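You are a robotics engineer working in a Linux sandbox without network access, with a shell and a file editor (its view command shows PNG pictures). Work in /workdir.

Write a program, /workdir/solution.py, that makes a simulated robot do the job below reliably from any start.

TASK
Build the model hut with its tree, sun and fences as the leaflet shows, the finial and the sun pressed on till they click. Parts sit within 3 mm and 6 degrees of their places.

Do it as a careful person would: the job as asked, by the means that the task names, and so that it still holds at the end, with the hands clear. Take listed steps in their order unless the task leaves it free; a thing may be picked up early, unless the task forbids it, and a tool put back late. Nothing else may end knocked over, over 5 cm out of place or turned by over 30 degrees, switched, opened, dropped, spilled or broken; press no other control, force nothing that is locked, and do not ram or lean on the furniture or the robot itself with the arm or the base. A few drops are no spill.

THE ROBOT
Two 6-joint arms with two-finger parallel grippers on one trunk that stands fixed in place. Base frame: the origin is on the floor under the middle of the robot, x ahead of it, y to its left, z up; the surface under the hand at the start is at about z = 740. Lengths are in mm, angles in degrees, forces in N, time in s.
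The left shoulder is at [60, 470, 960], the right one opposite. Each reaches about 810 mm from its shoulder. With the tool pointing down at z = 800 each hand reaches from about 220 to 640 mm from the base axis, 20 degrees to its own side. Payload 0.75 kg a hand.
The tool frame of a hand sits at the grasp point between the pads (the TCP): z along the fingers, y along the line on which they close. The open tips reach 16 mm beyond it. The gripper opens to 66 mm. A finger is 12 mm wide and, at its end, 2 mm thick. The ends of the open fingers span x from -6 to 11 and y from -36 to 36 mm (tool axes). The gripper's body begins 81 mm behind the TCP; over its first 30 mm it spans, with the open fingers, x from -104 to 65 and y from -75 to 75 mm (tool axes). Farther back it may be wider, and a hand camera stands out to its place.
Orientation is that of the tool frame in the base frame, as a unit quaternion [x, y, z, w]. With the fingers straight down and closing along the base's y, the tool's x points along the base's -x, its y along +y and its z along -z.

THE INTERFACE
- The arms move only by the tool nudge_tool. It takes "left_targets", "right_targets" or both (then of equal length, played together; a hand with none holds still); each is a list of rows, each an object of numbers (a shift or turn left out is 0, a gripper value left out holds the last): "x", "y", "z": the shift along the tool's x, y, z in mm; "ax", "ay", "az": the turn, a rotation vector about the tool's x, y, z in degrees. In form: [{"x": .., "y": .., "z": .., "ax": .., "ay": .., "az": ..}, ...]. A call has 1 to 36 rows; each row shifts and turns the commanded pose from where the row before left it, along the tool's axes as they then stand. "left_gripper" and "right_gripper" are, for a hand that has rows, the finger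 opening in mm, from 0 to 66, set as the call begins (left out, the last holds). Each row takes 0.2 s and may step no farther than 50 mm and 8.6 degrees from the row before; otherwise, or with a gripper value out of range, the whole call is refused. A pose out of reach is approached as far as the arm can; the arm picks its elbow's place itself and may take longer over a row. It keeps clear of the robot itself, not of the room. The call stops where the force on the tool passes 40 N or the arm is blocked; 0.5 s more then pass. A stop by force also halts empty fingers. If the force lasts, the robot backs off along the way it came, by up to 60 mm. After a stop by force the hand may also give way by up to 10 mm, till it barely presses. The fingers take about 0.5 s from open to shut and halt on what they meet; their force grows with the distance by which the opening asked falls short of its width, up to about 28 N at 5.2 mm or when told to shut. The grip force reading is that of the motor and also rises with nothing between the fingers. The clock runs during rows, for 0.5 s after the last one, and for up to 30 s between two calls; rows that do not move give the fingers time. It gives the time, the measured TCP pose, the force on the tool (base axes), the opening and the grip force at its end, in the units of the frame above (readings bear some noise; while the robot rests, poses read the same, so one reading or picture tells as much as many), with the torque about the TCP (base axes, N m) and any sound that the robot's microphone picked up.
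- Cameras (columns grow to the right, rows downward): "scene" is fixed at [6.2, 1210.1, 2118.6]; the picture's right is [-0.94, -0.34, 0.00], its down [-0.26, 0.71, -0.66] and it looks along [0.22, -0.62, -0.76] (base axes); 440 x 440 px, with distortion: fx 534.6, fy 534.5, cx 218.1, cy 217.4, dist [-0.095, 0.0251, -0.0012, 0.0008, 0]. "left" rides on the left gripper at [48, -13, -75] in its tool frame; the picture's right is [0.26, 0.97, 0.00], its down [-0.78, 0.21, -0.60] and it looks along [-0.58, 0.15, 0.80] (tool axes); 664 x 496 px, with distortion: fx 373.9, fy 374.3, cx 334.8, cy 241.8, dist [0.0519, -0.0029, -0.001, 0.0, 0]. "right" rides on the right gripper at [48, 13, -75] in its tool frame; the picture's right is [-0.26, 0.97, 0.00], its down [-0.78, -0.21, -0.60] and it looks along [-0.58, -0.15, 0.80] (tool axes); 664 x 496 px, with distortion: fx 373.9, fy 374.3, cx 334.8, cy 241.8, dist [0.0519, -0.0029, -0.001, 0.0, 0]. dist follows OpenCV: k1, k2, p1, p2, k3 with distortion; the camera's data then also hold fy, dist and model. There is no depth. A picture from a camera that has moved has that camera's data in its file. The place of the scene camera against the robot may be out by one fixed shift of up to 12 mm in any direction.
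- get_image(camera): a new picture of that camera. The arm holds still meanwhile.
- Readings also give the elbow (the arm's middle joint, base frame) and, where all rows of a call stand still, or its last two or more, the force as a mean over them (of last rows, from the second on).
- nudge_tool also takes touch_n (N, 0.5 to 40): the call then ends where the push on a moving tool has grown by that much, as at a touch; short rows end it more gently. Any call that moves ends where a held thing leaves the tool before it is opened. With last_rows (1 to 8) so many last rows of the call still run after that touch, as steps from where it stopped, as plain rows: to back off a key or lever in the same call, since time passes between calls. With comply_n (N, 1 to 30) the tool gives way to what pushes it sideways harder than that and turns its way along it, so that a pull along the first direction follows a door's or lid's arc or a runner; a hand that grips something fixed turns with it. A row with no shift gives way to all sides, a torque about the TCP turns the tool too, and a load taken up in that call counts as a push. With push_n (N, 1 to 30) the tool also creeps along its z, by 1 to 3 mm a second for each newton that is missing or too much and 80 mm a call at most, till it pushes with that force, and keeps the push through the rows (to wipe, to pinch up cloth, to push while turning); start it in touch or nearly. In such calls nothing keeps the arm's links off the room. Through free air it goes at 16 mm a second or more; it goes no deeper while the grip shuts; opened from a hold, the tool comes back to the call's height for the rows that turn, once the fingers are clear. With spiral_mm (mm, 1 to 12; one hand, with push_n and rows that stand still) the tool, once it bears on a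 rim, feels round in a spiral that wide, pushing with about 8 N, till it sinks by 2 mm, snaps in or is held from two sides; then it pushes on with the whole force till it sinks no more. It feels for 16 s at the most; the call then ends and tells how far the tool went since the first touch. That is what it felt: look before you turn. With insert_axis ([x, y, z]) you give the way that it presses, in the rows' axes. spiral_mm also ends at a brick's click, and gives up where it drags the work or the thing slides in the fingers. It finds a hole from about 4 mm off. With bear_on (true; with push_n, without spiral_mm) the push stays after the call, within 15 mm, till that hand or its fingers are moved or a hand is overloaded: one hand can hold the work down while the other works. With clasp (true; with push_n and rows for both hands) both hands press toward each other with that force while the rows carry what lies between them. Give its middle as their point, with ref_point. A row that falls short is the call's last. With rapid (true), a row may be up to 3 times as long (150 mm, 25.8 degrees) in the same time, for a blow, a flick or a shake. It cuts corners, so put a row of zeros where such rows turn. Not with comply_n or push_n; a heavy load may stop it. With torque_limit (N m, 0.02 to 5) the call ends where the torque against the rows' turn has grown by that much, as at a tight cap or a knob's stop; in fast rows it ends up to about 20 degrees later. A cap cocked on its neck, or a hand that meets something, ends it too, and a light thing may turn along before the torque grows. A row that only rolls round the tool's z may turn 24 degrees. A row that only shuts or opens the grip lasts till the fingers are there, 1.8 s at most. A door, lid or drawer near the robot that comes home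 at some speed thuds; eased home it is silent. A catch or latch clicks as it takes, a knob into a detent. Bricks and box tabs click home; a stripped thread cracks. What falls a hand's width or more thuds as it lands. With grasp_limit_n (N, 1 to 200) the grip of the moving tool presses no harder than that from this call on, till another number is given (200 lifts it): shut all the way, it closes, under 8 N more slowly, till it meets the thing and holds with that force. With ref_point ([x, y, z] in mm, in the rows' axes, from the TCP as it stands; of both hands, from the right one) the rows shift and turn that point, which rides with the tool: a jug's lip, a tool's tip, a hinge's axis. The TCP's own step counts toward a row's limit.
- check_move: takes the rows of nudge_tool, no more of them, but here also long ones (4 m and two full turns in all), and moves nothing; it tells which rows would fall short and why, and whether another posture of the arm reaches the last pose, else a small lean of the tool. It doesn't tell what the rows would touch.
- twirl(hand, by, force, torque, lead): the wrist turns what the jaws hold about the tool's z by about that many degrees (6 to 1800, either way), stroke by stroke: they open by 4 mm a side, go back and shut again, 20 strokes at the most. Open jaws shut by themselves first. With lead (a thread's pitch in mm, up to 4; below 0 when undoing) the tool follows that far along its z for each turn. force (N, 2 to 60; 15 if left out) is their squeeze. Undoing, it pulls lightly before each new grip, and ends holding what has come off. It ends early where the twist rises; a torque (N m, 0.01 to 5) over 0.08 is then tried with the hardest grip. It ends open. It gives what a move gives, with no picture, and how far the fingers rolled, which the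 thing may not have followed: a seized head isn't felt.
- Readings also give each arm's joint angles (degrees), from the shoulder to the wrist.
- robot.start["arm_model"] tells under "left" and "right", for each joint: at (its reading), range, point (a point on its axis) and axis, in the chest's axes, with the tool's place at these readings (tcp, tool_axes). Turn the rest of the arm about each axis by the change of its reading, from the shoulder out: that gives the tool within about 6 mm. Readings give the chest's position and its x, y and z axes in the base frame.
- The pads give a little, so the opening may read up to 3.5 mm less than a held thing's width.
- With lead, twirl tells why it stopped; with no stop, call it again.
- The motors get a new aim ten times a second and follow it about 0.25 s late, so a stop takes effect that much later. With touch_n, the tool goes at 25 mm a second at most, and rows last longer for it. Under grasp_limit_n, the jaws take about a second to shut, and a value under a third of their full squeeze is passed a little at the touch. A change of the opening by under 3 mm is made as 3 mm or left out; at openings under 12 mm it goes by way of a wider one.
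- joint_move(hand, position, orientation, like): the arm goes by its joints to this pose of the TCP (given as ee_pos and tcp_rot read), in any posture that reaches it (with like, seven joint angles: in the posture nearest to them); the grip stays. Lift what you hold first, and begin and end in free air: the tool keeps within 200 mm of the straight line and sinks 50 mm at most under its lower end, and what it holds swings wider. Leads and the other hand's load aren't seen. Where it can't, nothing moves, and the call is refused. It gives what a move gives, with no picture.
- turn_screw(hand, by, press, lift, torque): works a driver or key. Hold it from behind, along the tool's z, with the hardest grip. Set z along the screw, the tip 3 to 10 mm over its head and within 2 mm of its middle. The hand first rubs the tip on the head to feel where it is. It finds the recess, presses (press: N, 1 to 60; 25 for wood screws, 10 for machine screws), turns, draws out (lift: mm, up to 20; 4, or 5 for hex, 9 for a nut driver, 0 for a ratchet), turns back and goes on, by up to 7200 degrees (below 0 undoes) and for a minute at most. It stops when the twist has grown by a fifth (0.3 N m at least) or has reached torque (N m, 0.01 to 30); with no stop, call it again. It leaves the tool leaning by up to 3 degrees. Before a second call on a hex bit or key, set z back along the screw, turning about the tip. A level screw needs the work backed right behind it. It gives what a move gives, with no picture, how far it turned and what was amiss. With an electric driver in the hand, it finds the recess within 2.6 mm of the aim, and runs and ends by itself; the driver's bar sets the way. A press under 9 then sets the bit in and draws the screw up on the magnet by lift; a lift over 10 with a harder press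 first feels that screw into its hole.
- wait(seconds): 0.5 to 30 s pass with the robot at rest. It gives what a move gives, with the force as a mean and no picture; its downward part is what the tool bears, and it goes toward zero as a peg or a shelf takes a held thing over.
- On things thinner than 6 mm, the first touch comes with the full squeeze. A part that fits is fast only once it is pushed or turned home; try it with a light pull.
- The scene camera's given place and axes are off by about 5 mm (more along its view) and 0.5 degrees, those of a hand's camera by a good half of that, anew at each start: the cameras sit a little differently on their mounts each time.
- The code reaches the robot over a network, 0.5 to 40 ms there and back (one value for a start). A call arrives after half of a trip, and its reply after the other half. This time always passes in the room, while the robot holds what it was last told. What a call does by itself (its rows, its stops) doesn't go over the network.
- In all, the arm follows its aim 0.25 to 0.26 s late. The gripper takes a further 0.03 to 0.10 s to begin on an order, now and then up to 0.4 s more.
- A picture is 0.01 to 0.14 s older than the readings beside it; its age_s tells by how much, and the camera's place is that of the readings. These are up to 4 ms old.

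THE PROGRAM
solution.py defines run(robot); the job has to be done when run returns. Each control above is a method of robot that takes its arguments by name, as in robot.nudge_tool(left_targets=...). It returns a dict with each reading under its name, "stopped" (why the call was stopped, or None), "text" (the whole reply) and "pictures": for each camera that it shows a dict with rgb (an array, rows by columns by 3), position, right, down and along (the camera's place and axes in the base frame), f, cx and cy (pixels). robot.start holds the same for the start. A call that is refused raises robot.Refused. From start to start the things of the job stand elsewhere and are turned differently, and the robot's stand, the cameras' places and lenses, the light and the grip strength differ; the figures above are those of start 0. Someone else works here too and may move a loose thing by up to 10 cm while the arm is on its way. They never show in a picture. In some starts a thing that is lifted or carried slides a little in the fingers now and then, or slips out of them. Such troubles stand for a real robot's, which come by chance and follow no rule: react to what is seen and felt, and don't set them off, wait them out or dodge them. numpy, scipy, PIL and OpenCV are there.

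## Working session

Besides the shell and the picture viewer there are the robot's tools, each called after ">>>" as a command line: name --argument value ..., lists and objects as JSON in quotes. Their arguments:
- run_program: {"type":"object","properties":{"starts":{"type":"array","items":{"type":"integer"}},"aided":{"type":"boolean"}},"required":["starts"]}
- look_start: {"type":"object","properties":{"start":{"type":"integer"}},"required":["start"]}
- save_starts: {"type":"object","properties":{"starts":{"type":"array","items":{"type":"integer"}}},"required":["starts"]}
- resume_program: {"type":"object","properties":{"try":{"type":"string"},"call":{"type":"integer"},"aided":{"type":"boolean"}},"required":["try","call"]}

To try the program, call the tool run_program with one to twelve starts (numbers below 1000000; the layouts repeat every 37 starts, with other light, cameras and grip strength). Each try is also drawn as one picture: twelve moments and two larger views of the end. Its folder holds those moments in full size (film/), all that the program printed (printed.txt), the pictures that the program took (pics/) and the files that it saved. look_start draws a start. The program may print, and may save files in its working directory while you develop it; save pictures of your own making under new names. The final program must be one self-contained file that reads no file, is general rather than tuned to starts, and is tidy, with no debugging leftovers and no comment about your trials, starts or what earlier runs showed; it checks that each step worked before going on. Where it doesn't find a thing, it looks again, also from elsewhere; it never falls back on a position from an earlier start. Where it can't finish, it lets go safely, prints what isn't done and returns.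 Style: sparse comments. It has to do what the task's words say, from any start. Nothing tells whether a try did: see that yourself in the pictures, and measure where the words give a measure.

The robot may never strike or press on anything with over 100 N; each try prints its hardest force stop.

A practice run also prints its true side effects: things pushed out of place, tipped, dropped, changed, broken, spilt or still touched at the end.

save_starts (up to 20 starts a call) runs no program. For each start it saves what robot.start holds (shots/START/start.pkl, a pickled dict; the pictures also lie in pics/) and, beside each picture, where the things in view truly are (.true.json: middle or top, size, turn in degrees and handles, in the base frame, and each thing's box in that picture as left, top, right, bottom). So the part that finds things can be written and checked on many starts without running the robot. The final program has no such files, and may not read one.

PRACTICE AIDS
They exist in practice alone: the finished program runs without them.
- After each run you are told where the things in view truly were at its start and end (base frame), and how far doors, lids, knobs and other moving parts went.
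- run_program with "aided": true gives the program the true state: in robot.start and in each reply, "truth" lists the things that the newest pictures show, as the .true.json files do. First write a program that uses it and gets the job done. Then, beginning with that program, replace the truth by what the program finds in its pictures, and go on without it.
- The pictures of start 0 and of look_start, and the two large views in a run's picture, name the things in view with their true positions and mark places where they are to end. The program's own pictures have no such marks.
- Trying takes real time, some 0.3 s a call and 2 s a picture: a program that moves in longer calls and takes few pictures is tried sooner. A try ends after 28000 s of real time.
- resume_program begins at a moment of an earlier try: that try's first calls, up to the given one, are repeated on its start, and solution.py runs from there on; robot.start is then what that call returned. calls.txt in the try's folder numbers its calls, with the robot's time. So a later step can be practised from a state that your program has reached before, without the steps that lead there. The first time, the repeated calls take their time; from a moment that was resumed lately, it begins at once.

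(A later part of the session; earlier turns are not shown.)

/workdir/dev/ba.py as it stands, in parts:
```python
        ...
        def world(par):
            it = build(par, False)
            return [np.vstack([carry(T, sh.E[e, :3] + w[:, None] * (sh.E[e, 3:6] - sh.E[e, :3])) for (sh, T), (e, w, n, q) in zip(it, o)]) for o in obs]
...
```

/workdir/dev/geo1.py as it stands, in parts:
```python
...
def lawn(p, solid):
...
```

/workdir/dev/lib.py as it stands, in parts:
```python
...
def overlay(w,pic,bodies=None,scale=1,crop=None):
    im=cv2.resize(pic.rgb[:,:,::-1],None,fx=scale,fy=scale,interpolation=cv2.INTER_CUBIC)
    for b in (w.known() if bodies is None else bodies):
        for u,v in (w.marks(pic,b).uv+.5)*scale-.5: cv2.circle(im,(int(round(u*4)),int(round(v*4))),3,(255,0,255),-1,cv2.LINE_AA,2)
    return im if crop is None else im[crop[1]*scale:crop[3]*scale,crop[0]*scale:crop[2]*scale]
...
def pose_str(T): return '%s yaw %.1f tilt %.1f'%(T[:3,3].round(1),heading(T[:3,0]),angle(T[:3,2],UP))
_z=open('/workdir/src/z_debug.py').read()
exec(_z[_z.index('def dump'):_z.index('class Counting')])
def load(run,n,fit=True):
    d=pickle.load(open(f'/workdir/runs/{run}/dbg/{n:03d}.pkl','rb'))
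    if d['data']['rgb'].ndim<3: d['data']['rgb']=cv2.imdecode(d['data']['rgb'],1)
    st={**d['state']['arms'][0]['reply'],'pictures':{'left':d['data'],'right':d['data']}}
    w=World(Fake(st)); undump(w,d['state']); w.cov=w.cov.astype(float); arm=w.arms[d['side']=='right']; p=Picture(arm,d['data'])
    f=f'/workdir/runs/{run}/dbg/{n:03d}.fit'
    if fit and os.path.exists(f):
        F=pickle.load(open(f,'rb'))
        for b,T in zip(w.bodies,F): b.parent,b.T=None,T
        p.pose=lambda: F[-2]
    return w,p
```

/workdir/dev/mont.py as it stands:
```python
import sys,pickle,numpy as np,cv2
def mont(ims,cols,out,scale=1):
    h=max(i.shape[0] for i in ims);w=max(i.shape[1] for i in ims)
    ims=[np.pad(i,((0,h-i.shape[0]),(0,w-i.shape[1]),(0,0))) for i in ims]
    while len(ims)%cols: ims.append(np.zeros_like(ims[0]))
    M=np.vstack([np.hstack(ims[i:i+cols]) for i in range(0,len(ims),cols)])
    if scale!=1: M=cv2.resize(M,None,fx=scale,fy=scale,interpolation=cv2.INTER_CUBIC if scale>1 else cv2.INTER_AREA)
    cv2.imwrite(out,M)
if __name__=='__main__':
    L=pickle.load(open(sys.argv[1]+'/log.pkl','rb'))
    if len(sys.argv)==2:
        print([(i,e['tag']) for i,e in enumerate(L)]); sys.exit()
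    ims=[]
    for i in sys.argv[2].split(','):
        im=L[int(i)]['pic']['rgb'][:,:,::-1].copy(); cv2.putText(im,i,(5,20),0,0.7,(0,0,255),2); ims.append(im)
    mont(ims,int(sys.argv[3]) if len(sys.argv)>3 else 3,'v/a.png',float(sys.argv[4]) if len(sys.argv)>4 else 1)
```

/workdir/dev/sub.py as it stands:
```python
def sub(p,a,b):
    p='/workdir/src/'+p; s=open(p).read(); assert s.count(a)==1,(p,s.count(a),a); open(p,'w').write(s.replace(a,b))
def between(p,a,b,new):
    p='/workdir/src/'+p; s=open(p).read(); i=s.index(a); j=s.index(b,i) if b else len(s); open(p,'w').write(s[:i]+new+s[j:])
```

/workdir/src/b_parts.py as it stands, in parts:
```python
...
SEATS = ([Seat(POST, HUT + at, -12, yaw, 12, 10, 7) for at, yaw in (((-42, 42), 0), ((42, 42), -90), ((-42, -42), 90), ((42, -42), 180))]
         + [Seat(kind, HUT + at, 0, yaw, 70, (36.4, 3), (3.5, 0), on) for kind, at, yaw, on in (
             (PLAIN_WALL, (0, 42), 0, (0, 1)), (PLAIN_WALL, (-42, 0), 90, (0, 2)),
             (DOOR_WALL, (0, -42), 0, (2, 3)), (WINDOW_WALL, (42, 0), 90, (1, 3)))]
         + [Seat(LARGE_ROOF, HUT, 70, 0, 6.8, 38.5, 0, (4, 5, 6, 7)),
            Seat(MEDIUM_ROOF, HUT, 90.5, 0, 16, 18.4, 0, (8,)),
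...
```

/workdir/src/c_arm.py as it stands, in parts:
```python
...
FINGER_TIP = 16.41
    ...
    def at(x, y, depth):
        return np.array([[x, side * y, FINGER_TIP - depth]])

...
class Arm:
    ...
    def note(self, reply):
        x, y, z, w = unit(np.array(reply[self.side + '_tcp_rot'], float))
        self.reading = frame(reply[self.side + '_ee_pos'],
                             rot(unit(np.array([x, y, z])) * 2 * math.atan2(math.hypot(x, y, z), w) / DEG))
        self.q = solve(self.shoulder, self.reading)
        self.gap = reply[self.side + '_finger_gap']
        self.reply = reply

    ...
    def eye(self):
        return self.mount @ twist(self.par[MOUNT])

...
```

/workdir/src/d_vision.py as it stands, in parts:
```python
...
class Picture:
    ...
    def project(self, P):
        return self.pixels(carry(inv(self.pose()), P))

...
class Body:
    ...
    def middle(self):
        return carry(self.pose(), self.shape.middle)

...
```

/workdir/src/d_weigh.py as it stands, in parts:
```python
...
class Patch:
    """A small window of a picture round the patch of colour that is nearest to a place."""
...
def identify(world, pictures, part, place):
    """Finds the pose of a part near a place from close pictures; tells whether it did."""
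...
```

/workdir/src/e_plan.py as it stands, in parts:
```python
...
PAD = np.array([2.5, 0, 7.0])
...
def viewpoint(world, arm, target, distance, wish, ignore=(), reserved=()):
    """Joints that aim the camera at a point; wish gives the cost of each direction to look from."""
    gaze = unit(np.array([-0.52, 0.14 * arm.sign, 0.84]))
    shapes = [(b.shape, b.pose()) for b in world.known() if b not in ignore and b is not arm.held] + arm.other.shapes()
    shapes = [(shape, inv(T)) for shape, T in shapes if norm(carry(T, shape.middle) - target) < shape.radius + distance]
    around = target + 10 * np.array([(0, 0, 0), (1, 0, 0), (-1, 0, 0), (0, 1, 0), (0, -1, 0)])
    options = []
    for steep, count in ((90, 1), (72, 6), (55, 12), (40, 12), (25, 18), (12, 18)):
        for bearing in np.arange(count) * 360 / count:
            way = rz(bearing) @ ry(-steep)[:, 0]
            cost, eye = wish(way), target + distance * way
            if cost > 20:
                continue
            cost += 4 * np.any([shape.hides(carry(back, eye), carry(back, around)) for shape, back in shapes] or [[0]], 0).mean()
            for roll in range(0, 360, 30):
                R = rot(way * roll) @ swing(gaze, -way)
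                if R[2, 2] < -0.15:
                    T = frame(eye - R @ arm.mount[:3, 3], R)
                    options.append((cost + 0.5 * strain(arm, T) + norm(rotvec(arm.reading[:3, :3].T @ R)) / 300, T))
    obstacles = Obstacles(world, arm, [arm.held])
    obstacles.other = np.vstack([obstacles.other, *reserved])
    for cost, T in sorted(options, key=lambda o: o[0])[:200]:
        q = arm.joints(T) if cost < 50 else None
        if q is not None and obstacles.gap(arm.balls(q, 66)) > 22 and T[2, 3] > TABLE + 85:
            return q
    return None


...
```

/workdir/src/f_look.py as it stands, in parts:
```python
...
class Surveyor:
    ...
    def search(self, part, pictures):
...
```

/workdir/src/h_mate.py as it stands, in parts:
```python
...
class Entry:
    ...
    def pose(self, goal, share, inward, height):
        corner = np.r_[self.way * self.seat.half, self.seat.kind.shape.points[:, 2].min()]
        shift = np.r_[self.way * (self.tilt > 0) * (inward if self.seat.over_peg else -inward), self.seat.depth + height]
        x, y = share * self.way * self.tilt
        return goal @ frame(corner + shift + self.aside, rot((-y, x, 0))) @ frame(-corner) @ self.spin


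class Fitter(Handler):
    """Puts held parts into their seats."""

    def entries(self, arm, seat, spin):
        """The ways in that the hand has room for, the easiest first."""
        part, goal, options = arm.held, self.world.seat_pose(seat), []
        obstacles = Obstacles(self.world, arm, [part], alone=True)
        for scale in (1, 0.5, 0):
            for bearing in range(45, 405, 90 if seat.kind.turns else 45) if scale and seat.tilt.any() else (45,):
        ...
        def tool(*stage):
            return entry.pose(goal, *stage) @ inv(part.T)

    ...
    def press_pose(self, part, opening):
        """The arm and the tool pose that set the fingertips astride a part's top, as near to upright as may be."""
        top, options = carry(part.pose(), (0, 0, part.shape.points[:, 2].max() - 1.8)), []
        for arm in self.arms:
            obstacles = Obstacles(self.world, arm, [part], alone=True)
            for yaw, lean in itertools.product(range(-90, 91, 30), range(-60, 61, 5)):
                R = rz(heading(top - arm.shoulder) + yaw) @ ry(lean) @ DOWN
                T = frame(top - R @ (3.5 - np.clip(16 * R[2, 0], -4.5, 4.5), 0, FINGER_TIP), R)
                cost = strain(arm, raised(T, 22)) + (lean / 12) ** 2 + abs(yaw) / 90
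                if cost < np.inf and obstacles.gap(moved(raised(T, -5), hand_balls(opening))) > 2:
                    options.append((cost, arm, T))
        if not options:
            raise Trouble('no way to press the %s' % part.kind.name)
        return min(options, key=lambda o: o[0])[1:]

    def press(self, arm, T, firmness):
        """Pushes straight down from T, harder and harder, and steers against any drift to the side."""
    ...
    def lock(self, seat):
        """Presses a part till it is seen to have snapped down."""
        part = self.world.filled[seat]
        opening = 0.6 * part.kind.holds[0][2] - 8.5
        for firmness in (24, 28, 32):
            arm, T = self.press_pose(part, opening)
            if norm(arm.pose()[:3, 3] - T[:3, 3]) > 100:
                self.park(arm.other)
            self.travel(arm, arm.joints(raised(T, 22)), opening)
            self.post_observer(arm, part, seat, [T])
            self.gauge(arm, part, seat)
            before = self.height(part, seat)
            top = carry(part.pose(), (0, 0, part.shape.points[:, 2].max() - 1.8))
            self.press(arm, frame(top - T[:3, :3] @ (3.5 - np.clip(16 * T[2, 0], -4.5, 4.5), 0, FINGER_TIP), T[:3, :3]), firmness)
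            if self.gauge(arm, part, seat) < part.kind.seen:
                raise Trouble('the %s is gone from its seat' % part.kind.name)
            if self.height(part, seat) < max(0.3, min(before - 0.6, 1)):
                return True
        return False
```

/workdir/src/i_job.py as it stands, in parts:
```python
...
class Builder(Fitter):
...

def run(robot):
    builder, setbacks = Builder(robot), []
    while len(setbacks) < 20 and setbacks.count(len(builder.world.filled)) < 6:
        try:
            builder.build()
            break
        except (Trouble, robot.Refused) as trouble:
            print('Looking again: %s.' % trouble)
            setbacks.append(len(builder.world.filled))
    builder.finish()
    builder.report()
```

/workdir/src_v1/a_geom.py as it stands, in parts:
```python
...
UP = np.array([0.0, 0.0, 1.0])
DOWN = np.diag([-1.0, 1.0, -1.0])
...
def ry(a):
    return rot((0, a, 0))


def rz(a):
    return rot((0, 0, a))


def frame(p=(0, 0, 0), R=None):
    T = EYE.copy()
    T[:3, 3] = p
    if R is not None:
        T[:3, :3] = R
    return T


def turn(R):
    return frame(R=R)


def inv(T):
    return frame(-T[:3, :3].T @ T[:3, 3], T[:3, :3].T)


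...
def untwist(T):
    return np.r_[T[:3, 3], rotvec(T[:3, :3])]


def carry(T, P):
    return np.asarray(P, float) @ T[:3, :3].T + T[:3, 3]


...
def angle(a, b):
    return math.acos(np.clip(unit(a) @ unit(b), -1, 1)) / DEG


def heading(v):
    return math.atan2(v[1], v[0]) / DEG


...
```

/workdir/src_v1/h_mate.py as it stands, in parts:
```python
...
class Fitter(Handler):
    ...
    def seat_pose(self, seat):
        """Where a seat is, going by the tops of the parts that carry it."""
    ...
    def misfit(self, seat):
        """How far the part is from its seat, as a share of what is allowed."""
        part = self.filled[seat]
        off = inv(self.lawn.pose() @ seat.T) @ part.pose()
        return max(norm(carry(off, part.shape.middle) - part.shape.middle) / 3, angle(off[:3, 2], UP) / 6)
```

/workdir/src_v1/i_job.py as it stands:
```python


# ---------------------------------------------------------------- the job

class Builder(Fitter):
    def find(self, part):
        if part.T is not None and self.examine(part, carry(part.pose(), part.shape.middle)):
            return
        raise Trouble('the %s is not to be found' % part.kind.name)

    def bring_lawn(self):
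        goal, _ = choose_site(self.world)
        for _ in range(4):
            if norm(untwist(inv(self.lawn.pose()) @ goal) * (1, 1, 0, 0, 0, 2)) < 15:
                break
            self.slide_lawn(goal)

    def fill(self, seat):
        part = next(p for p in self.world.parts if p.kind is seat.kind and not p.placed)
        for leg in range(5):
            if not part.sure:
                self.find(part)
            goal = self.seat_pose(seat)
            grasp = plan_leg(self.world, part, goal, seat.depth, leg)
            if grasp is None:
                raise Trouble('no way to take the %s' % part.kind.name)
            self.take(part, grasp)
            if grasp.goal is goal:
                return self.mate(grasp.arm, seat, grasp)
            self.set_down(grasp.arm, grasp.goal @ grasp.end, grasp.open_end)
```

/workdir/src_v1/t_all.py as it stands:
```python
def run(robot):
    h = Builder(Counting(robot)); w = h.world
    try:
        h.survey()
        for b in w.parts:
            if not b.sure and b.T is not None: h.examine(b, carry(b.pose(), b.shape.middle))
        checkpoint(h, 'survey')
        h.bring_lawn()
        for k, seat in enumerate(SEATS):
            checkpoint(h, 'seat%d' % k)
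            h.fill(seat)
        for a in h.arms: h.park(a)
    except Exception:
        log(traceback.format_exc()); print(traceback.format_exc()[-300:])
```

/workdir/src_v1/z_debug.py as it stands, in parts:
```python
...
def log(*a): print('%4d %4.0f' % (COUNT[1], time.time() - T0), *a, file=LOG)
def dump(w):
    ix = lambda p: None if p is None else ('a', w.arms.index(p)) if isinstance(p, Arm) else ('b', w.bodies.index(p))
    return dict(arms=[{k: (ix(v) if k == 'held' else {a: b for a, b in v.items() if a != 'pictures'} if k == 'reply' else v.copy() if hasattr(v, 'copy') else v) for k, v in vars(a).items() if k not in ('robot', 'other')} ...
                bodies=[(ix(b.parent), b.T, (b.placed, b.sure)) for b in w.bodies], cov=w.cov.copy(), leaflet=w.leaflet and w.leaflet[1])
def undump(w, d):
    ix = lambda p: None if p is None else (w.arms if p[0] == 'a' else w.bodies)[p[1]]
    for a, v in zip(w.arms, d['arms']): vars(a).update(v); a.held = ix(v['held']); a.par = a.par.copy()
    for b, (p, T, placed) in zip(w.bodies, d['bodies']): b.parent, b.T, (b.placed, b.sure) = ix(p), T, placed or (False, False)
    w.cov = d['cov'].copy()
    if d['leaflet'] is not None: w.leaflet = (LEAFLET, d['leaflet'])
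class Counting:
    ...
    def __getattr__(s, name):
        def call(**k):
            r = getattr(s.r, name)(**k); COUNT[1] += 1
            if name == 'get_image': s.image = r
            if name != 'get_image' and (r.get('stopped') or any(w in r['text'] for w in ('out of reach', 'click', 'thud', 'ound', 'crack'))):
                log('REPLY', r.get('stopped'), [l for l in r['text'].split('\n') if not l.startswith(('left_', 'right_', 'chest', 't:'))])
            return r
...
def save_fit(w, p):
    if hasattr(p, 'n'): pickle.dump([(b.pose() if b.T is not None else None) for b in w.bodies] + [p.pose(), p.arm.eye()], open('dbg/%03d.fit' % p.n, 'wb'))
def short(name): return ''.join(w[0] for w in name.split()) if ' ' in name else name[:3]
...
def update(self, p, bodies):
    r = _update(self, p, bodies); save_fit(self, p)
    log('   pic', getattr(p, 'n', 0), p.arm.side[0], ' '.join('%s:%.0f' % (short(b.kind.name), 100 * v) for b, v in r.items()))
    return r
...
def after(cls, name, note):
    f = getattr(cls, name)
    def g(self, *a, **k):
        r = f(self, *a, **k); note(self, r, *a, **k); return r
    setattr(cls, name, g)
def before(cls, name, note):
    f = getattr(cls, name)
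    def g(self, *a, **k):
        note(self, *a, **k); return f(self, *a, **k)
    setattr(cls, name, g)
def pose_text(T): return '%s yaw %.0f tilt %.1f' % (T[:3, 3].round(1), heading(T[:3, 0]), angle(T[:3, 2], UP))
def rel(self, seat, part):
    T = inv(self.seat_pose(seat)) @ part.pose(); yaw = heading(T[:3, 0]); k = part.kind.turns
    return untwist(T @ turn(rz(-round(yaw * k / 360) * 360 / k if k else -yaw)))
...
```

```bash
cd /workdir/dev && python - <<'E'
from sub import *
sub('h_mate.py','''        top, options = carry(part.pose(), (0, 0, part.shape.points[:, 2].max() - 1.8)), []
        for arm in self.arms:''','''        options = []
        for arm in self.arms:''')
sub('h_mate.py','''                R = rz(heading(top - arm.shoulder) + yaw) @ ry(lean) @ DOWN
                T = frame(top - R @ (3.5 - np.clip(16 * R[2, 0], -4.5, 4.5), 0, FINGER_TIP), R)
''','''                T = astride(part, rz(heading(part.middle() - arm.shoulder) + yaw) @ ry(lean) @ DOWN)
''')
sub('h_mate.py','''            top = carry(part.pose(), (0, 0, part.shape.points[:, 2].max() - 1.8))
            self.press(arm, frame(top - T[:3, :3] @ (3.5 - np.clip(16 * T[2, 0], -4.5, 4.5), 0, FINGER_TIP), T[:3, :3]), firmness)
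''','''            self.press(arm, astride(part, T[:3, :3]), firmness)
''')
sub('h_mate.py','''class Fitter(Handler):''','''def astride(part, R):
    """The tool pose that sets the two fingertips astride a part's top."""
    top = carry(part.pose(), (0, 0, part.shape.points[:, 2].max() - 1.8))
    return frame(top - R @ (3.5 - np.clip(16 * R[2, 0], -4.5, 4.5), 0, FINGER_TIP), R)


class Fitter(Handler):''')
sub('h_mate.py','"""The arm and the tool pose that set the fingertips astride a part\'s top, as near to upright as may be."""','"""The arm and the tool pose for pressing a part, as near to upright as may be."""')
sub('z_debug.py',"(b.placed, b.sure)) for b in w.bodies], cov","(b in w.filled.values(), b.sure)) for b in w.bodies], filled={SEATS.index(s): w.bodies.index(p) for s, p in w.filled.items()}, cov")
sub('z_debug.py',"b.parent, b.T, (b.placed, b.sure) = ix(p), T, placed or (False, False)","b.parent, b.T, (_, b.sure) = ix(p), T, placed or (False, False)\n    w.filled = {SEATS[k]: w.bodies[i] for k, i in d.get('filled', {}).items()}")
between('z_debug.py',"def rel(self",None,'''def rel(self, seat, part, nominal=False):
    T = inv(self.lawn.pose() @ seat.T if nominal else self.world.seat_pose(seat)) @ part.pose(); yaw = heading(T[:3, 0]); k = part.kind.turns
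    return untwist(T @ turn(rz(-round(yaw * k / 360) * 360 / k if k else -yaw)))
after(Surveyor, 'refit', lambda s, r, pics, *a, **k: [save_fit(s.world, p) for p in pics])
before(Handler, 'take', lambda s, part, g: log('TAKE', part.kind.name, g.arm.side, 'cost %.1f' % g.cost, 'lean %.0f' % angle(g.tool[:3, 2], -UP), carry(g.tool, PAD), g.width, g.open_start, g.open_end, 'from', pose_text(part.pose()), 'to', g.goal[:3, 3].round(), 'pic', COUNT[0] + 1))
after(Handler, 'take', lambda s, r, part, g: log(' held', g.arm.gap, untwist(part.T @ g.tool)))
after(Handler, 'set_down', lambda s, r, *a: log(' set down'))
before(Handler, 'put_away', lambda s, arm: log('PUT AWAY', arm.held.kind.name))
before(Handler, 'slide_lawn', lambda s, goal: log('SLIDE', pose_text(s.lawn.pose()), 'to', pose_text(goal)))
after(Handler, 'slide_lawn', lambda s, r, goal: log(' slid', pose_text(s.lawn.pose())))
before(Surveyor, 'survey', lambda s: log('SURVEY', s.rounds + 1, 'pic', COUNT[0] + 1))
after(Surveyor, 'examine', lambda s, r, part, place: log('EXAMINE', part.kind.name, r, place.round(), pose_text(part.pose()) if part.T is not None else None, 'pic', COUNT[0]))
SEAT = [None]
def _seen(s, r, arm, pictures=(), others=()):
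    seat = SEAT[0]
    if pictures: log(' sight %.2f' % r, 'hold', untwist(turn(DOWN) @ arm.held.T)[:3], 'rel', rel(s, seat, arm.held), 'seat', (inv(s.lawn.pose() @ seat.T) @ s.world.seat_pose(seat))[:3, 3], 'pic', COUNT[0])
    elif r < 0.6: log(' weak hold %.2f' % r, 'pic', COUNT[0])
after(Handler, 'see_held', _seen)
before(Fitter, 'mate', lambda s, arm, seat, g: SEAT.__setitem__(0, seat))
after(Fitter, 'enter', lambda s, r, arm, seat, e: log(' ENTER', short(seat.kind.name), r, e.way, e.tilt, rel(s, seat, arm.held)))
before(Fitter, 'press', lambda s, arm, T, f: log(' PRESS', arm.side, 'lean %.0f' % angle(T[:3, 2], -UP), f))
after(Fitter, 'lock', lambda s, r, seat: log('LOCK', r))
after(Fitter, 'gauge', lambda s, r, arm, part, seat: log('GAUGE', seat.kind.name, '%.2f' % r, rel(s, seat, part), 'misfit %.2f' % part.misfit(s.lawn.pose() @ seat.T), 'pic', COUNT[0]))
after(Builder, 'inspect', lambda s, r: log('INSPECT', ' '.join('%s:%.2f' % (short(seat.kind.name), p.misfit(s.lawn.pose() @ seat.T)) for seat, p in s.world.filled.items())))
before(Builder, 'fill', lambda s, seat: checkpoint(s, 'seat%d' % SEATS.index(seat)))
before(Builder, 'lock', lambda s, seat: checkpoint(s, 'lock%d' % SEATS.index(seat)))
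_build = Builder.build
def build(self):
    try: _build(self)
    except Exception as e:
        where = ' < '.join(f.name for f in traceback.extract_tb(e.__traceback__)[::-1] if f.name not in ('g', 'build'))
        log('TROUBLE', e, '|', where if isinstance(e, Trouble) else traceback.format_exc(), 'pic', COUNT[0]); checkpoint(self, 'trouble%d' % self.rounds); raise
Builder.build = build
TRACE = [None]
_enter = Fitter.enter
def enter(self, arm, seat, e):
    TRACE[0] = (self, seat)
    try: return _enter(self, arm, seat, e)
    finally: TRACE[0] = None
Fitter.enter = enter
def traced(arm, r, poses, **k):
    if TRACE[0] and arm.held:
        s, seat = TRACE[0]; S = inv(s.world.seat_pose(seat)); log('    at', rel(s, seat, arm.held), 'err', carry(S, arm.held.pose()[:3, 3]) - carry(S, (poses[-1] @ arm.held.T)[:3, 3]), 'F', arm.reply[arm.side + '_force'])
    elif 'lead' in k and np.any(k['lead']): log('    lead', k['lead'], 'err', arm.pose()[:3, 3] - poses[-1][:3, 3], 'F', arm.reply.get(arm.side + '_mean force'), arm.gap)
after(Arm, 'trace', traced)
def checkpoint(self, name):
    d = dump(self.world); d['job'] = dict(rounds=self.rounds, lawn_moves=self.lawn_moves); d['locked'] = [SEATS.index(s) for s in self.locked]
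    pickle.dump(d, open('dbg/%s.state' % name, 'wb')); log('   CHECKPOINT', name, 'call', COUNT[1])
def resumed(robot, run, name, call):
    c = Counting(robot); d = pickle.load(open('/workdir/runs/%s/dbg/%s.state' % (run, name), 'rb'))
    c.start = pickle.load(open('/workdir/shots/0/start.pkl', 'rb')); h = Builder(c); c.start = robot.start
    COUNT[1] = call; undump(h.world, d); vars(h).update(d.get('job', dict(rounds=1, lawn_moves=5))); h.locked = {SEATS[k]: True for k in d.get('locked', [11])}
    for a in h.arms: a.note(robot.start)
    return h
_run = run
def run(robot): _run(Counting(robot))
def go_on(h):
    globals()['Builder'] = lambda robot: h
    _run(h.robot)
''')
sub('z_debug.py',"log('REPLY', r.get('stopped'),","log('REPLY', r.get('stopped'),")
open('/workdir/src/t_all.py','w').write('')
open('/workdir/src/t_res.py','w').write('''def run(robot):
    h = resumed(robot, '019_start0', 'seat15', 636); go_on(h)
''')
E
sed -i 's/for u,v in (w.marks(pic,b).uv/for u,v in (w.marks(pic,b,w.screens(pic,w.known())).uv/' lib.py
cat > lg.sh <<'E'
#!/bin/sh
# lg.sh run [grep pattern]
grep -v '^.\{9\}    \(pic\|CHECK\)\|^.\{9\}     \(at\|lead\)' /workdir/runs/$1/log.txt | grep -E "${2:-.}" | cut -c1-${3:-200}
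E
chmod +x lg.sh; python -m pyflakes ../src/i_job.py 2>/dev/null | head -1; ./b.sh t_res.py
```

```text
built
```

>>> resume_program --try "019_start0" --call 636

```text
start 0: the program ran to its end; ended at 1836 s after 402 calls; force stops 0; side effects: none; picture: runs/020_start0/film.png
truly, at the start (base frame, mm): model lawn middle [465.0, 174.0, 753.0], turned 0.0 degrees; grooved corner post middle [354.0, 531.0, 789.0], turned -90.0 degrees; grooved corner post middle [354.0, 475.0, 789.0], turned -90.0 degrees; grooved corner post middle [354.0, 419.0, 789.0], turned -90.0 degrees; grooved corner post middle [353.0, 363.0, 789.0], turned -90.0 degrees; door wall middle [492.0, 501.0, 783.0], turned -90.0 degrees; window wall middle [491.0, 391.0, 783.0], turned -90.0 degrees; plain wall middle [567.0, 500.0, 783.0], turned -90.0 degrees; plain wall middle [566.0, 390.0, 783.0], turned -90.0 degrees; picket fence middle [420.0, 502.0, 770.0], turned -90.0 degrees; picket fence middle [419.0, 392.0, 770.0], turned -90.0 degrees; large roof tier middle [532.0, -151.0, 772.0], turned -93.0 degrees; medium roof tier middle [379.0, -135.0, 776.0], turned -93.0 degrees; small roof tier middle [339.0, -323.0, 773.0], turned -145.0 degrees; tree trunk middle [443.0, -292.0, 801.0], turned -93.0 degrees; large tree crown middle [501.0, -284.0, 769.0], turned -93.0 degrees
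truly, at the end (base frame, mm): model lawn middle [419.0, 177.0, 753.0], turned 1.0 degrees; grooved corner post middle [439.0, 237.0, 795.0], turned -179.0 degrees; grooved corner post middle [354.0, 237.0, 795.0], turned -89.0 degrees; plain wall middle [396.0, 237.0, 801.0], turned -180.0 degrees; picket fence middle [419.0, 502.0, 770.0], turned -91.0 degrees; picket fence middle [418.0, 392.0, 770.0], turned -91.0 degrees; large roof tier middle [397.0, 194.0, 850.0], turned 15.0 degrees; medium roof tier middle [397.0, 194.0, 875.0], turned -179.0 degrees; small roof tier middle [397.0, 193.0, 897.0], turned 36.0 degrees; tree trunk middle [527.0, 218.0, 809.0], turned -46.0 degrees; large tree crown middle [526.0, 218.0, 839.0], turned -14.0 degrees; small tree crown middle [527.0, 218.0, 863.0], turned 170.0 degrees; sun pole middle [291.0, 248.0, 829.0], turned -119.0 degrees; roof finial middle [397.0, 193.0, 912.0], turned 45.0 degrees; wooden sun middle [350.0, 363.0, 771.0], turned -16.0 degrees; hut wall board middle [461.0, 447.0, 749.0], turned -91.0 degrees
Looking again: the small crown is not where it was.
Looking again: the sun does not go in.
Looking again: no free way.
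Looking again: no free way.
Looking again: no free way.
Looking again: no free way.
Looking again: no free way.
The left hand stays where it is: no free way.
Not done: a sun is not in place; a fence is not in place; a fence is not in place.
```

```bash
cd /workdir/dev && ./lg.sh 020_start0 | head -90
```

```text
 636   47 SURVEY 2 pic 1
 662   86 EXAMINE small crown True [ 660. -204.  754.] [ 670.8 -197.5  740.3] yaw 1 tilt 0.0 pic 12
 669  100 EXAMINE sun True [496. 300. 767.] [493.9 301.8 743.7] yaw -2 tilt 0.0 pic 15
 677  115 EXAMINE small crown True [ 671. -198.  754.] [ 670.9 -197.6  740.1] yaw 0 tilt 0.0 pic 18
 677  117 TAKE small crown right cost 4.0 lean 30 [ 0.  0. 13.] 42 58 58 from [ 670.9 -197.6  740.1] yaw 0 tilt 0.0 to [410.   0. 740.] pic 19
 686  125  held 40.2 [-1.53 -0.02 -0.94 -0.   -0.59 -0.22]
 695  134  set down
 701  144 EXAMINE small crown True [410.  -0. 754.] [410.1  -0.3 739.9] yaw 0 tilt 0.1 pic 25
 701  144 TAKE small crown left cost 2.0 lean 10 [ 0.  0. 13.] 42 58 58 from [410.1  -0.3 739.9] yaw 0 tilt 0.1 to [535. 225. 850.] pic 26
 704  150 TROUBLE the small crown is not where it was | close_on < take < fill pic 26
 704  150 SURVEY 3 pic 27
 729  182 EXAMINE small crown True [488.  -4. 766.] [489.7  -1.6 740.1] yaw -0 tilt 0.1 pic 38
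 735  193 EXAMINE small crown True [490.  -2. 754.] [489.9  -1.7 740.1] yaw -0 tilt 0.0 pic 41
 735  193 TAKE small crown left cost 2.6 lean 30 [ 0.  0. 13.] 42 58 58 from [489.9  -1.7 740.1] yaw -0 tilt 0.0 to [535. 225. 850.] pic 42
 746  204  held 40.3 [-0.87  0.09  0.14  0.01  0.    0.06]
 750  212  sight 0.91 hold [ -8.44   0.09 -18.06] rel [-1.74  1.57 41.26 -0.01 -0.01  0.  ] seat [-0.21  0.14  0.23] pic 45
 762  225  ENTER sc True [0.71 0.71] [0 0] [ 0.35 -0.72  0.25 -0.29 -0.08 -0.  ]
 766  229 GAUGE small crown 0.88 [-0.91 -1.48 -0.35 -0.19  0.55  0.  ] misfit 0.11 pic 47
 771  239 EXAMINE sun True [494. 302. 759.] [495.1 314.8 759.6] yaw -4 tilt 99.8 pic 49
 771  248 TAKE sun left cost 8.4 lean 120 [ 0.   0.  13.3] 34 50 50 from [495.1 314.8 759.6] yaw -4 tilt 99.8 to [351. 359. 772.] pic 50
 781  263  held 32.5 [-0.46 -0.   -0.08 -0.12  0.64 -0.29]
 791  275  set down
 797  286 EXAMINE sun True [361. 370. 771.] [359.8 368.6 757.9] yaw -10 tilt 0.0 pic 56
 797  286 TAKE sun left cost 1.4 lean 0 [ 0.   0.  13.3] 34 50 50 from [359.8 368.6 757.9] yaw -10 tilt 0.0 to [299. 253. 893.] pic 57
 806  296  held 29.0 [-4.   -1.56  1.22  0.2   0.61  0.06]
 810  304  sight 0.96 hold [  1.08  -1.61 -21.37] rel [ 0.68  0.7  34.34  1.55  0.05 -0.01] seat [-0.1   0.34  0.65] pic 60
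 819  317  ENTER sun False [0.71 0.71] [0 0] [ 2.21 -2.12 14.25 -0.74 -0.59 -0.  ]
 823  322  sight 0.95 hold [  1.42  -1.58 -20.53] rel [-0.22  0.13 36.86  0.09 -0.56  0.  ] seat [-0.15  0.33  0.86] pic 62
 832  335  ENTER sun False [0.71 0.71] [0 0] [ 2.13 -2.99 14.3  -0.47 -0.75  0.  ]
 836  339  sight 0.98 hold [  1.49  -1.59 -19.48] rel [ 0.22  1.48 34.53  0.33  0.2  -0.  ] seat [-0.14  0.34  0.99] pic 64
 845  353  ENTER sun False [0.71 0.71] [0 0] [ 3.19 -1.37 14.74 -0.53 -0.97  0.  ]
 849  357  sight 0.99 hold [  1.39  -1.6  -18.85] rel [-1.66  0.46 33.17  0.35  0.18 -0.  ] seat [-0.1   0.25  1.09] pic 66
 858  370  ENTER sun False [0.71 0.71] [0 0] [ 2.84 -2.89 15.25 -0.72 -0.85  0.  ]
 862  374  sight 0.97 hold [  1.28  -1.59 -18.82] rel [-0.33  0.44 32.98  0.62  0.27 -0.  ] seat [-0.17  0.17  1.16] pic 68
 871  389  ENTER sun False [0.71 0.71] [0 0] [ 2.66 -1.92 14.98 -0.61 -0.69  0.  ]
 875  393  sight 0.96 hold [  1.16  -1.52 -18.76] rel [-1.23  0.4  34.34  0.99  0.6  -0.  ] seat [-0.13  0.21  1.17] pic 70
 884  407  ENTER sun False [0.71 0.71] [0 0] [ 3.   -1.22 15.45 -0.63 -0.67  0.  ]
 888  412  sight 0.92 hold [  0.84  -1.5  -18.68] rel [-0.26  0.7  32.54  0.77  0.27 -0.  ] seat [-0.12  0.22  1.22] pic 72
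 897  425  ENTER sun False [0.71 0.71] [0 0] [ 2.26 -2.65 15.2  -0.72 -0.6  -0.  ]
 901  429  sight 0.93 hold [  0.81  -1.42 -18.68] rel [-1.33  0.99 33.67  0.6   0.17 -0.  ] seat [-0.1   0.21  1.27] pic 74
 910  442  ENTER sun False [0.71 0.71] [0 0] [ 1.57 -0.89 14.86 -0.09 -0.53  0.  ]
 914  447  sight 0.95 hold [  0.67  -1.37 -18.54] rel [-1.47  0.79 33.6   1.04  0.4  -0.  ] seat [-0.11  0.13  1.33] pic 76
 923  462  ENTER sun False [0.71 0.71] [0 0] [ 1.34 -2.53 15.21 -0.57 -0.44 -0.  ]
 927  467  sight 0.92 hold [  0.55  -1.34 -18.49] rel [-1.75  0.65 32.97  0.59  0.14 -0.  ] seat [0.03 0.22 1.36] pic 78
 936  481  ENTER sun False [0.71 0.71] [0 0] [ 2.44 -1.86 14.94 -0.49 -0.69  0.  ]
 936  481 TROUBLE the sun does not go in | mate < fill pic 78
 938  486 PUT AWAY sun
 948  502  set down
 948  502 SURVEY 4 pic 82
 970  537 EXAMINE sun True [414.  50. 755.] [402.1  44.5 762. ] yaw -75 tilt 112.7 pic 91
 970  549 TAKE sun left cost 9.3 lean 120 [ 0.   0.  13.3] 34 40 50 from [402.1  44.5 762. ] yaw -75 tilt 112.7 to [369. 377. 772.] pic 92
 980  562  held 32.3 [-0.52  0.19 -1.44  0.91  0.3  -0.31]
 989  574  set down
 995  586 EXAMINE sun True [359. 367. 771.] [369.2 377.4 772. ] yaw -46 tilt 93.0 pic 98
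 995  593 TAKE sun left cost 6.4 lean 60 [ 0.   0.  13.3] 34 50 50 from [369.2 377.4 772. ] yaw -46 tilt 93.0 to [500. 255. 766.] pic 99
 995  594 TROUBLE no free way | route < travel < close_on < take < fill pic 98
 995  594 SURVEY 5 pic 99
1020  630 EXAMINE sun True [359. 366. 771.] [369.4 377.4 772. ] yaw -47 tilt 92.9 pic 109
1020  639 TAKE sun left cost 8.7 lean 60 [-4.33  0.   15.8 ] 34 50 50 from [369.4 377.4 772. ] yaw -47 tilt 92.9 to [500. 255. 766.] pic 110
1029  651  held 32.5 [ 0.64  0.03 -0.44 -0.09 -0.28 -0.15]
1029  651 TROUBLE no free way | route < travel < set_down < fill pic 111
1032  654 PUT AWAY sun
1033  657 TROUBLE no free way | route < travel < set_down < put_away < clear_hands pic 112
1033  657 PUT AWAY sun
1034  661 TROUBLE no free way | route < travel < set_down < put_away < clear_hands pic 113
1034  661 PUT AWAY sun
1035  664 TROUBLE no free way | route < travel < set_down < put_away < clear_hands pic 114
1036  669 REPLY stopped in row 3 (left hand): the force on the tool changed by as much as was asked; the commanded pose now lies on the row's line, as far along as the tool got ["left joints allow a t
```

```bash
cd /workdir/dev && cat > vs.py <<'E'
# vs.py run pics(comma) partindex half scale cols : raw crops round a part (pose from the state after the last picture)
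from lib import *
run,groups,idx,half,sc,cols=sys.argv[1],sys.argv[2].split('/'),int(sys.argv[3]),int(sys.argv[4]),float(sys.argv[5]),int(sys.argv[6])
both=len(sys.argv)>7
ims=[]
for g in groups:
    ns=list(map(int,g.split(',')))
    try: T=load(run,ns[-1]+1,False)[0].parts[idx].pose()
    except Exception: T=load(run,ns[-1])[0].parts[idx].pose()
    for n in ns:
        w,p=load(run,n); b=w.parts[idx]
        if len(ns)>1: b.parent,b.T=None,T
        u,v=p.project(b.middle()[None])[0]
        for bodies in ([[],[b]] if both else [[]]):
            im=cv2.copyMakeBorder(overlay(w,p,bodies,sc),600,600,600,600,0); a,c=int(600+(v-half)*sc),int(600+(u-half)*sc)
            im=im[a:a+int(2*half*sc),c:c+int(2*half*sc)].copy(); cv2.putText(im,str(n),(4,18),0,.6,(0,0,255),2); ims.append(im)
mont(ims,cols,'v/a.png')
E
python vs.py 020_start0 13,14,15/48,49/54,55,56/89,90,91/96,97,98/107,108,109 11 50 2.4 6
```

```text
(no output)
```

View /workdir/dev/v/a.png

```text
The path /workdir/dev/v/a.png does not exist. Please provide a valid path.
```

```bash
cd /workdir/dev && cat mont.py; ls -la ../v/a.png
```

```text
import sys,pickle,numpy as np,cv2
def mont(ims,cols,out,scale=1):
    h=max(i.shape[0] for i in ims);w=max(i.shape[1] for i in ims)
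    ims=[np.pad(i,((0,h-i.shape[0]),(0,w-i.shape[1]),(0,0))) for i in ims]
    while len(ims)%cols: ims.append(np.zeros_like(ims[0]))
    M=np.vstack([np.hstack(ims[i:i+cols]) for i in range(0,len(ims),cols)])
    if scale!=1: M=cv2.resize(M,None,fx=scale,fy=scale,interpolation=cv2.INTER_CUBIC if scale>1 else cv2.INTER_AREA)
    cv2.imwrite(out,M)
if __name__=='__main__':
    L=pickle.load(open(sys.argv[1]+'/log.pkl','rb'))
    if len(sys.argv)==2:
        print([(i,e['tag']) for i,e in enumerate(L)]); sys.exit()
    ims=[]
    for i in sys.argv[2].split(','):
        im=L[int(i)]['pic']['rgb'][:,:,::-1].copy(); cv2.putText(im,i,(5,20),0,0.7,(0,0,255),2); ims.append(im)
    mont(ims,int(sys.argv[3]) if len(sys.argv)>3 else 3,'v/a.png',float(sys.argv[4]) if len(sys.argv)>4 else 1)
-rw-r--r-- 1 agent agent 1553855 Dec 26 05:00 ../v/a.png
```

View /workdir/v/a.png

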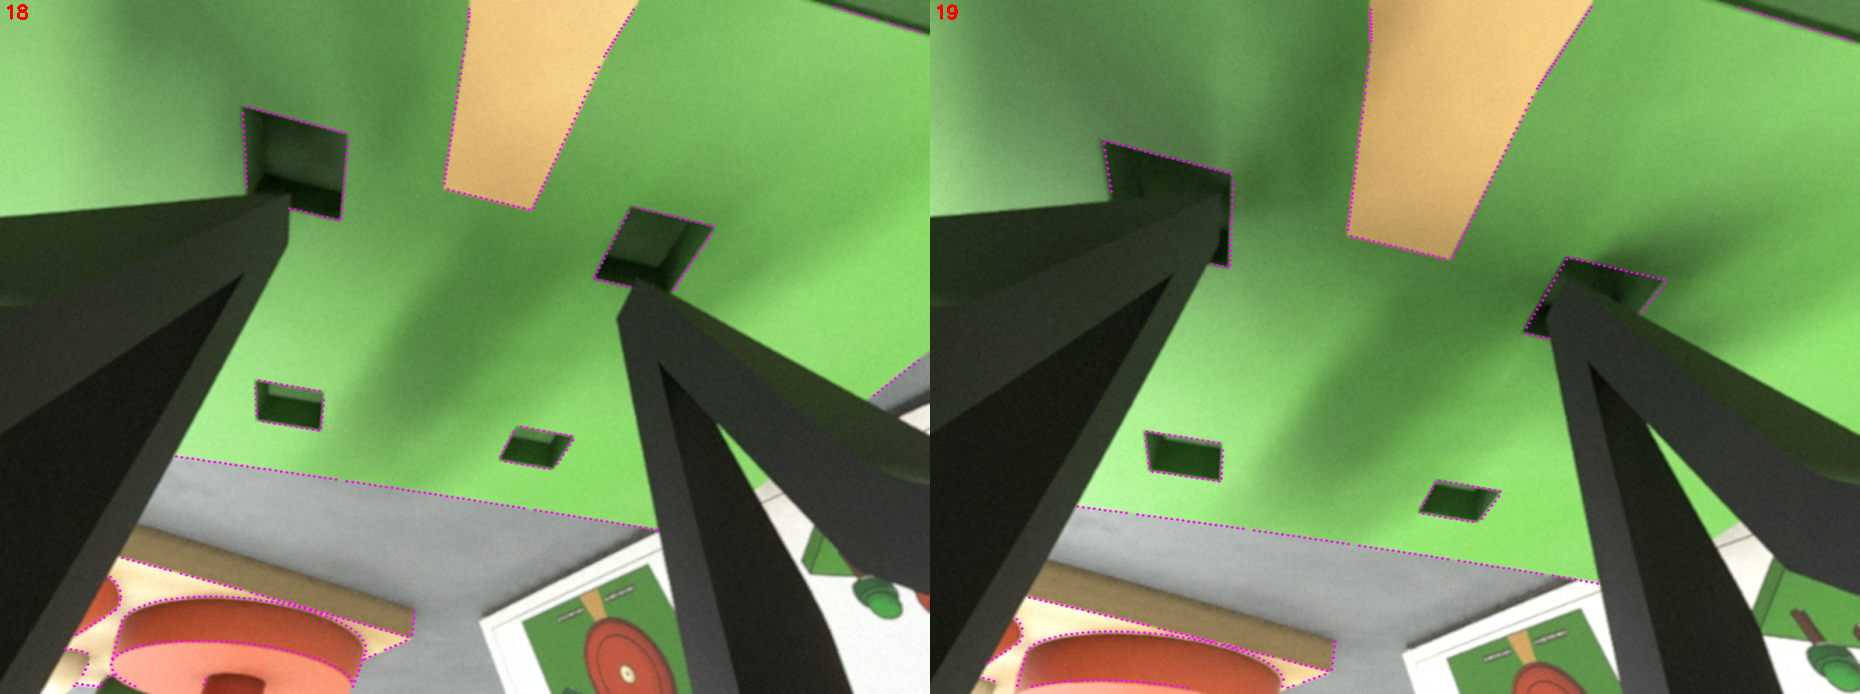

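```bash
cd /workdir && sed -i "s#cv2.imwrite(out,M)#assert cv2.imwrite('/workdir/'+out,M)#" dev/mont.py && python dev/vs.py 020_start0 13,14,15/48,49/54,55,56/89,90,91/96,97,98/107,108,109 11 50 2.4 6 && ls -la v/a.png
```

```text
-rw-r--r-- 1 agent agent 1091958 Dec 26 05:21 v/a.png
```

View /workdir/v/a.png

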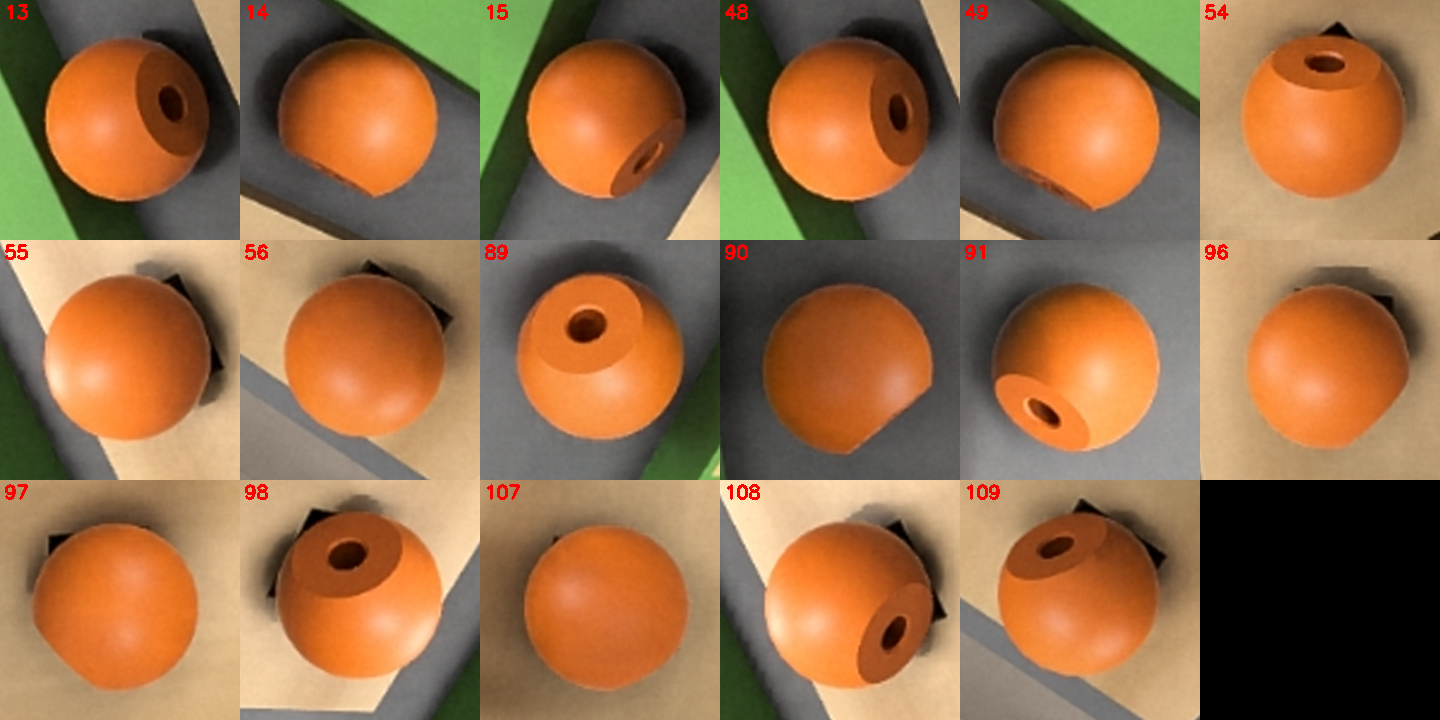

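```bash
cd /workdir && cat > dev/ex.py <<'E'
from lib import *
import re
def cases(runs,names):
    out=[]
    for run in runs:
        last=[]
        for l in open(f'/workdir/runs/{run}/log.txt'):
            m=re.search(r'   pic (\d+)',l)
            if m: last.append(int(m.group(1)))
            m=re.search(r'EXAMINE (.*?) (True|False) \[(.*?)\]',l)
            if m and m.group(1) in names:
                ns=[n for n in sorted(set(last))[-3:] if n>prev] if out and out[-1][0]==run else sorted(set(last))[-3:]
                out.append((run,ns,m.group(1),np.array(m.group(3).split(),float)))
            if m: prev=last[-1]
    return out
def pictures(run,ns,name):
    try: w,_=load(run,ns[-1]+1,False)
    except Exception: w,_=load(run,ns[-1],False)
    pics=[]
    for n in ns:
        d=pickle.load(open(f'/workdir/runs/{run}/dbg/{n:03d}.pkl','rb')); d['data']['rgb']=cv2.imdecode(d['data']['rgb'],1)
        pics.append(Picture(w.arms[d['side']=='right'],d['data']))
    part=[b for b in w.parts if b.kind.name==name][0]; part.sure=False
    for a in w.arms: a.held=None
    return w,pics,part
def crop(w,p,part,at,half=50,sc=1.6,bodies=()):
    u,v=p.project(at[None])[0]; im=cv2.copyMakeBorder(overlay(w,p,bodies,sc),600,600,600,600,0); a,c=int(600+(v-half)*sc),int(600+(u-half)*sc)
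    return im[a:a+int(2*half*sc),c:c+int(2*half*sc)].copy()
if __name__=='__main__':
    ims=[]
    for k,(run,ns,name,place) in enumerate(cases(sys.argv[2].split(','),sys.argv[1].split(','))):
        w,pics,part=pictures(run,ns,name)
        dk=[Patch(w,p,part,place).dark.max() for p in pics]
        r=identify(w,pics,part,place)
        print(k,run,ns,name,r,part.middle().round(1) if r else '','tilt %.0f'%angle(part.pose()[:3,2],UP) if r else '',np.round(dk,2),flush=True)
        row=[crop(w,p,part,part.middle() if r else place,bodies=[part] if r else []) for p in pics]; row+=[row[0]*0]*(3-len(row)); cv2.putText(row[0],str(k),(4,18),0,.6,(0,0,255),2); ims+=row
    mont(ims,9,'v/a.png')
E
python dev/ex.py "sun,small crown,finial" 013_start0,013_start13,013_start9,020_start0
```

```text
0 013_start0 [12, 13, 14] sun True [494.9 294.8 756.3] tilt 113 [0.   0.28 0.37]
1 013_start0 [18, 19, 20] small crown True [ 670.7 -197.6  753.9] tilt 0 [0.02 0.01 0.03]
2 013_start13 [12, 13, 14] sun True [366.9 539.  755.5] tilt 151 [0.49 0.42 0.01]
3 013_start13 [15, 16, 17] small crown True [ 550.3 -507.7  753.1] tilt 180 [0.58 0.61 0.67]
4 013_start9 [15, 16, 17] sun True [408.4 531.3 773.1] tilt 0 [0.01 0.   0.  ]
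5 020_start0 [10, 11, 12] small crown True [ 670.8 -197.5  753.9] tilt 0 [0.02 0.02 0.08]
6 020_start0 [13, 14, 15] sun True [494.  301.7 758.8] tilt 0 [0.02 0.   0.12]
7 020_start0 [16, 17, 18] small crown True [ 670.9 -197.6  753.7] tilt 0 [0.03 0.04 0.  ]
8 020_start0 [23, 24, 25] small crown True [410.   -0.1 753.4] tilt 0 [0.01 0.01 0.02]
9 020_start0 [36, 37, 38] small crown True [489.7  -1.6 753.7] tilt 0 [0.03 0.02 0.03]
10 020_start0 [39, 40, 41] small crown False   [0.02 0.04 0.02]
11 020_start0 [47, 48, 49] sun True [494.3 299.9 757.1] tilt 100 [0.   0.37 0.  ]
12 020_start0 [54, 55, 56] sun True [360.  368.6 773. ] tilt 0 [0.36 0.   0.01]
13 020_start0 [89, 90, 91] sun True [413.2  53.1 756. ] tilt 113 [0.55 0.   0.3 ]
14 020_start0 [96, 97, 98] sun True [358.8 366.5 771.3] tilt 93 [0.01 0.   0.54]
15 020_start0 [107, 108, 109] sun True [358.9 366.6 771.3] tilt 93 [0.02 0.4  0.35]
```

```bash
cd /workdir && cat > dev/q.py <<'E'
from ex import *
ims=[]
for run,ns,name,place in cases(['013_start0','013_start13','020_start0'],['sun','small crown'])[:11]:
    if name!='sun' and run!='013_start13' and ns[0]!=39: continue
    w,pics,part=pictures(run,ns,name)
    for p in pics:
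        P=Patch(w,p,part,place); M=np.c_[np.eye(2),-P.origin]*P.zoom
        im=cv2.warpAffine(p.rgb[:,:,::-1].copy(),M,(72,72)); ims.append(np.hstack([im,np.dstack([P.mask*255,P.filled*128,np.clip(P.dark*500,0,255)]).astype(np.uint8)]))
        if ns[0]==13 and run=='020_start0' and p is pics[0]:
            u,v=p.project(np.array([[494,299,757.]]))[0].astype(int); print(p.hsv[v-8,u-20:u+40:4].round(2).T)
mont(ims,6,'v/a.png',1.8)
E
python dev/q.py
```

```text
[[25.87 24.72 23.82 23.49 22.63 22.48 22.88 23.2  23.11 22.58 11.65 14.01 18.92 21.72 21.08]
 [ 0.87  0.83  0.81  0.79  0.78  0.79  0.81  0.79  0.88  0.86  0.96  0.97  0.89  0.85  0.8 ]
 [ 2.09  2.1   2.07  2.05  2.    1.95  1.9   1.79  1.02  0.94  0.34  0.28  0.52  0.63  0.6 ]]
```

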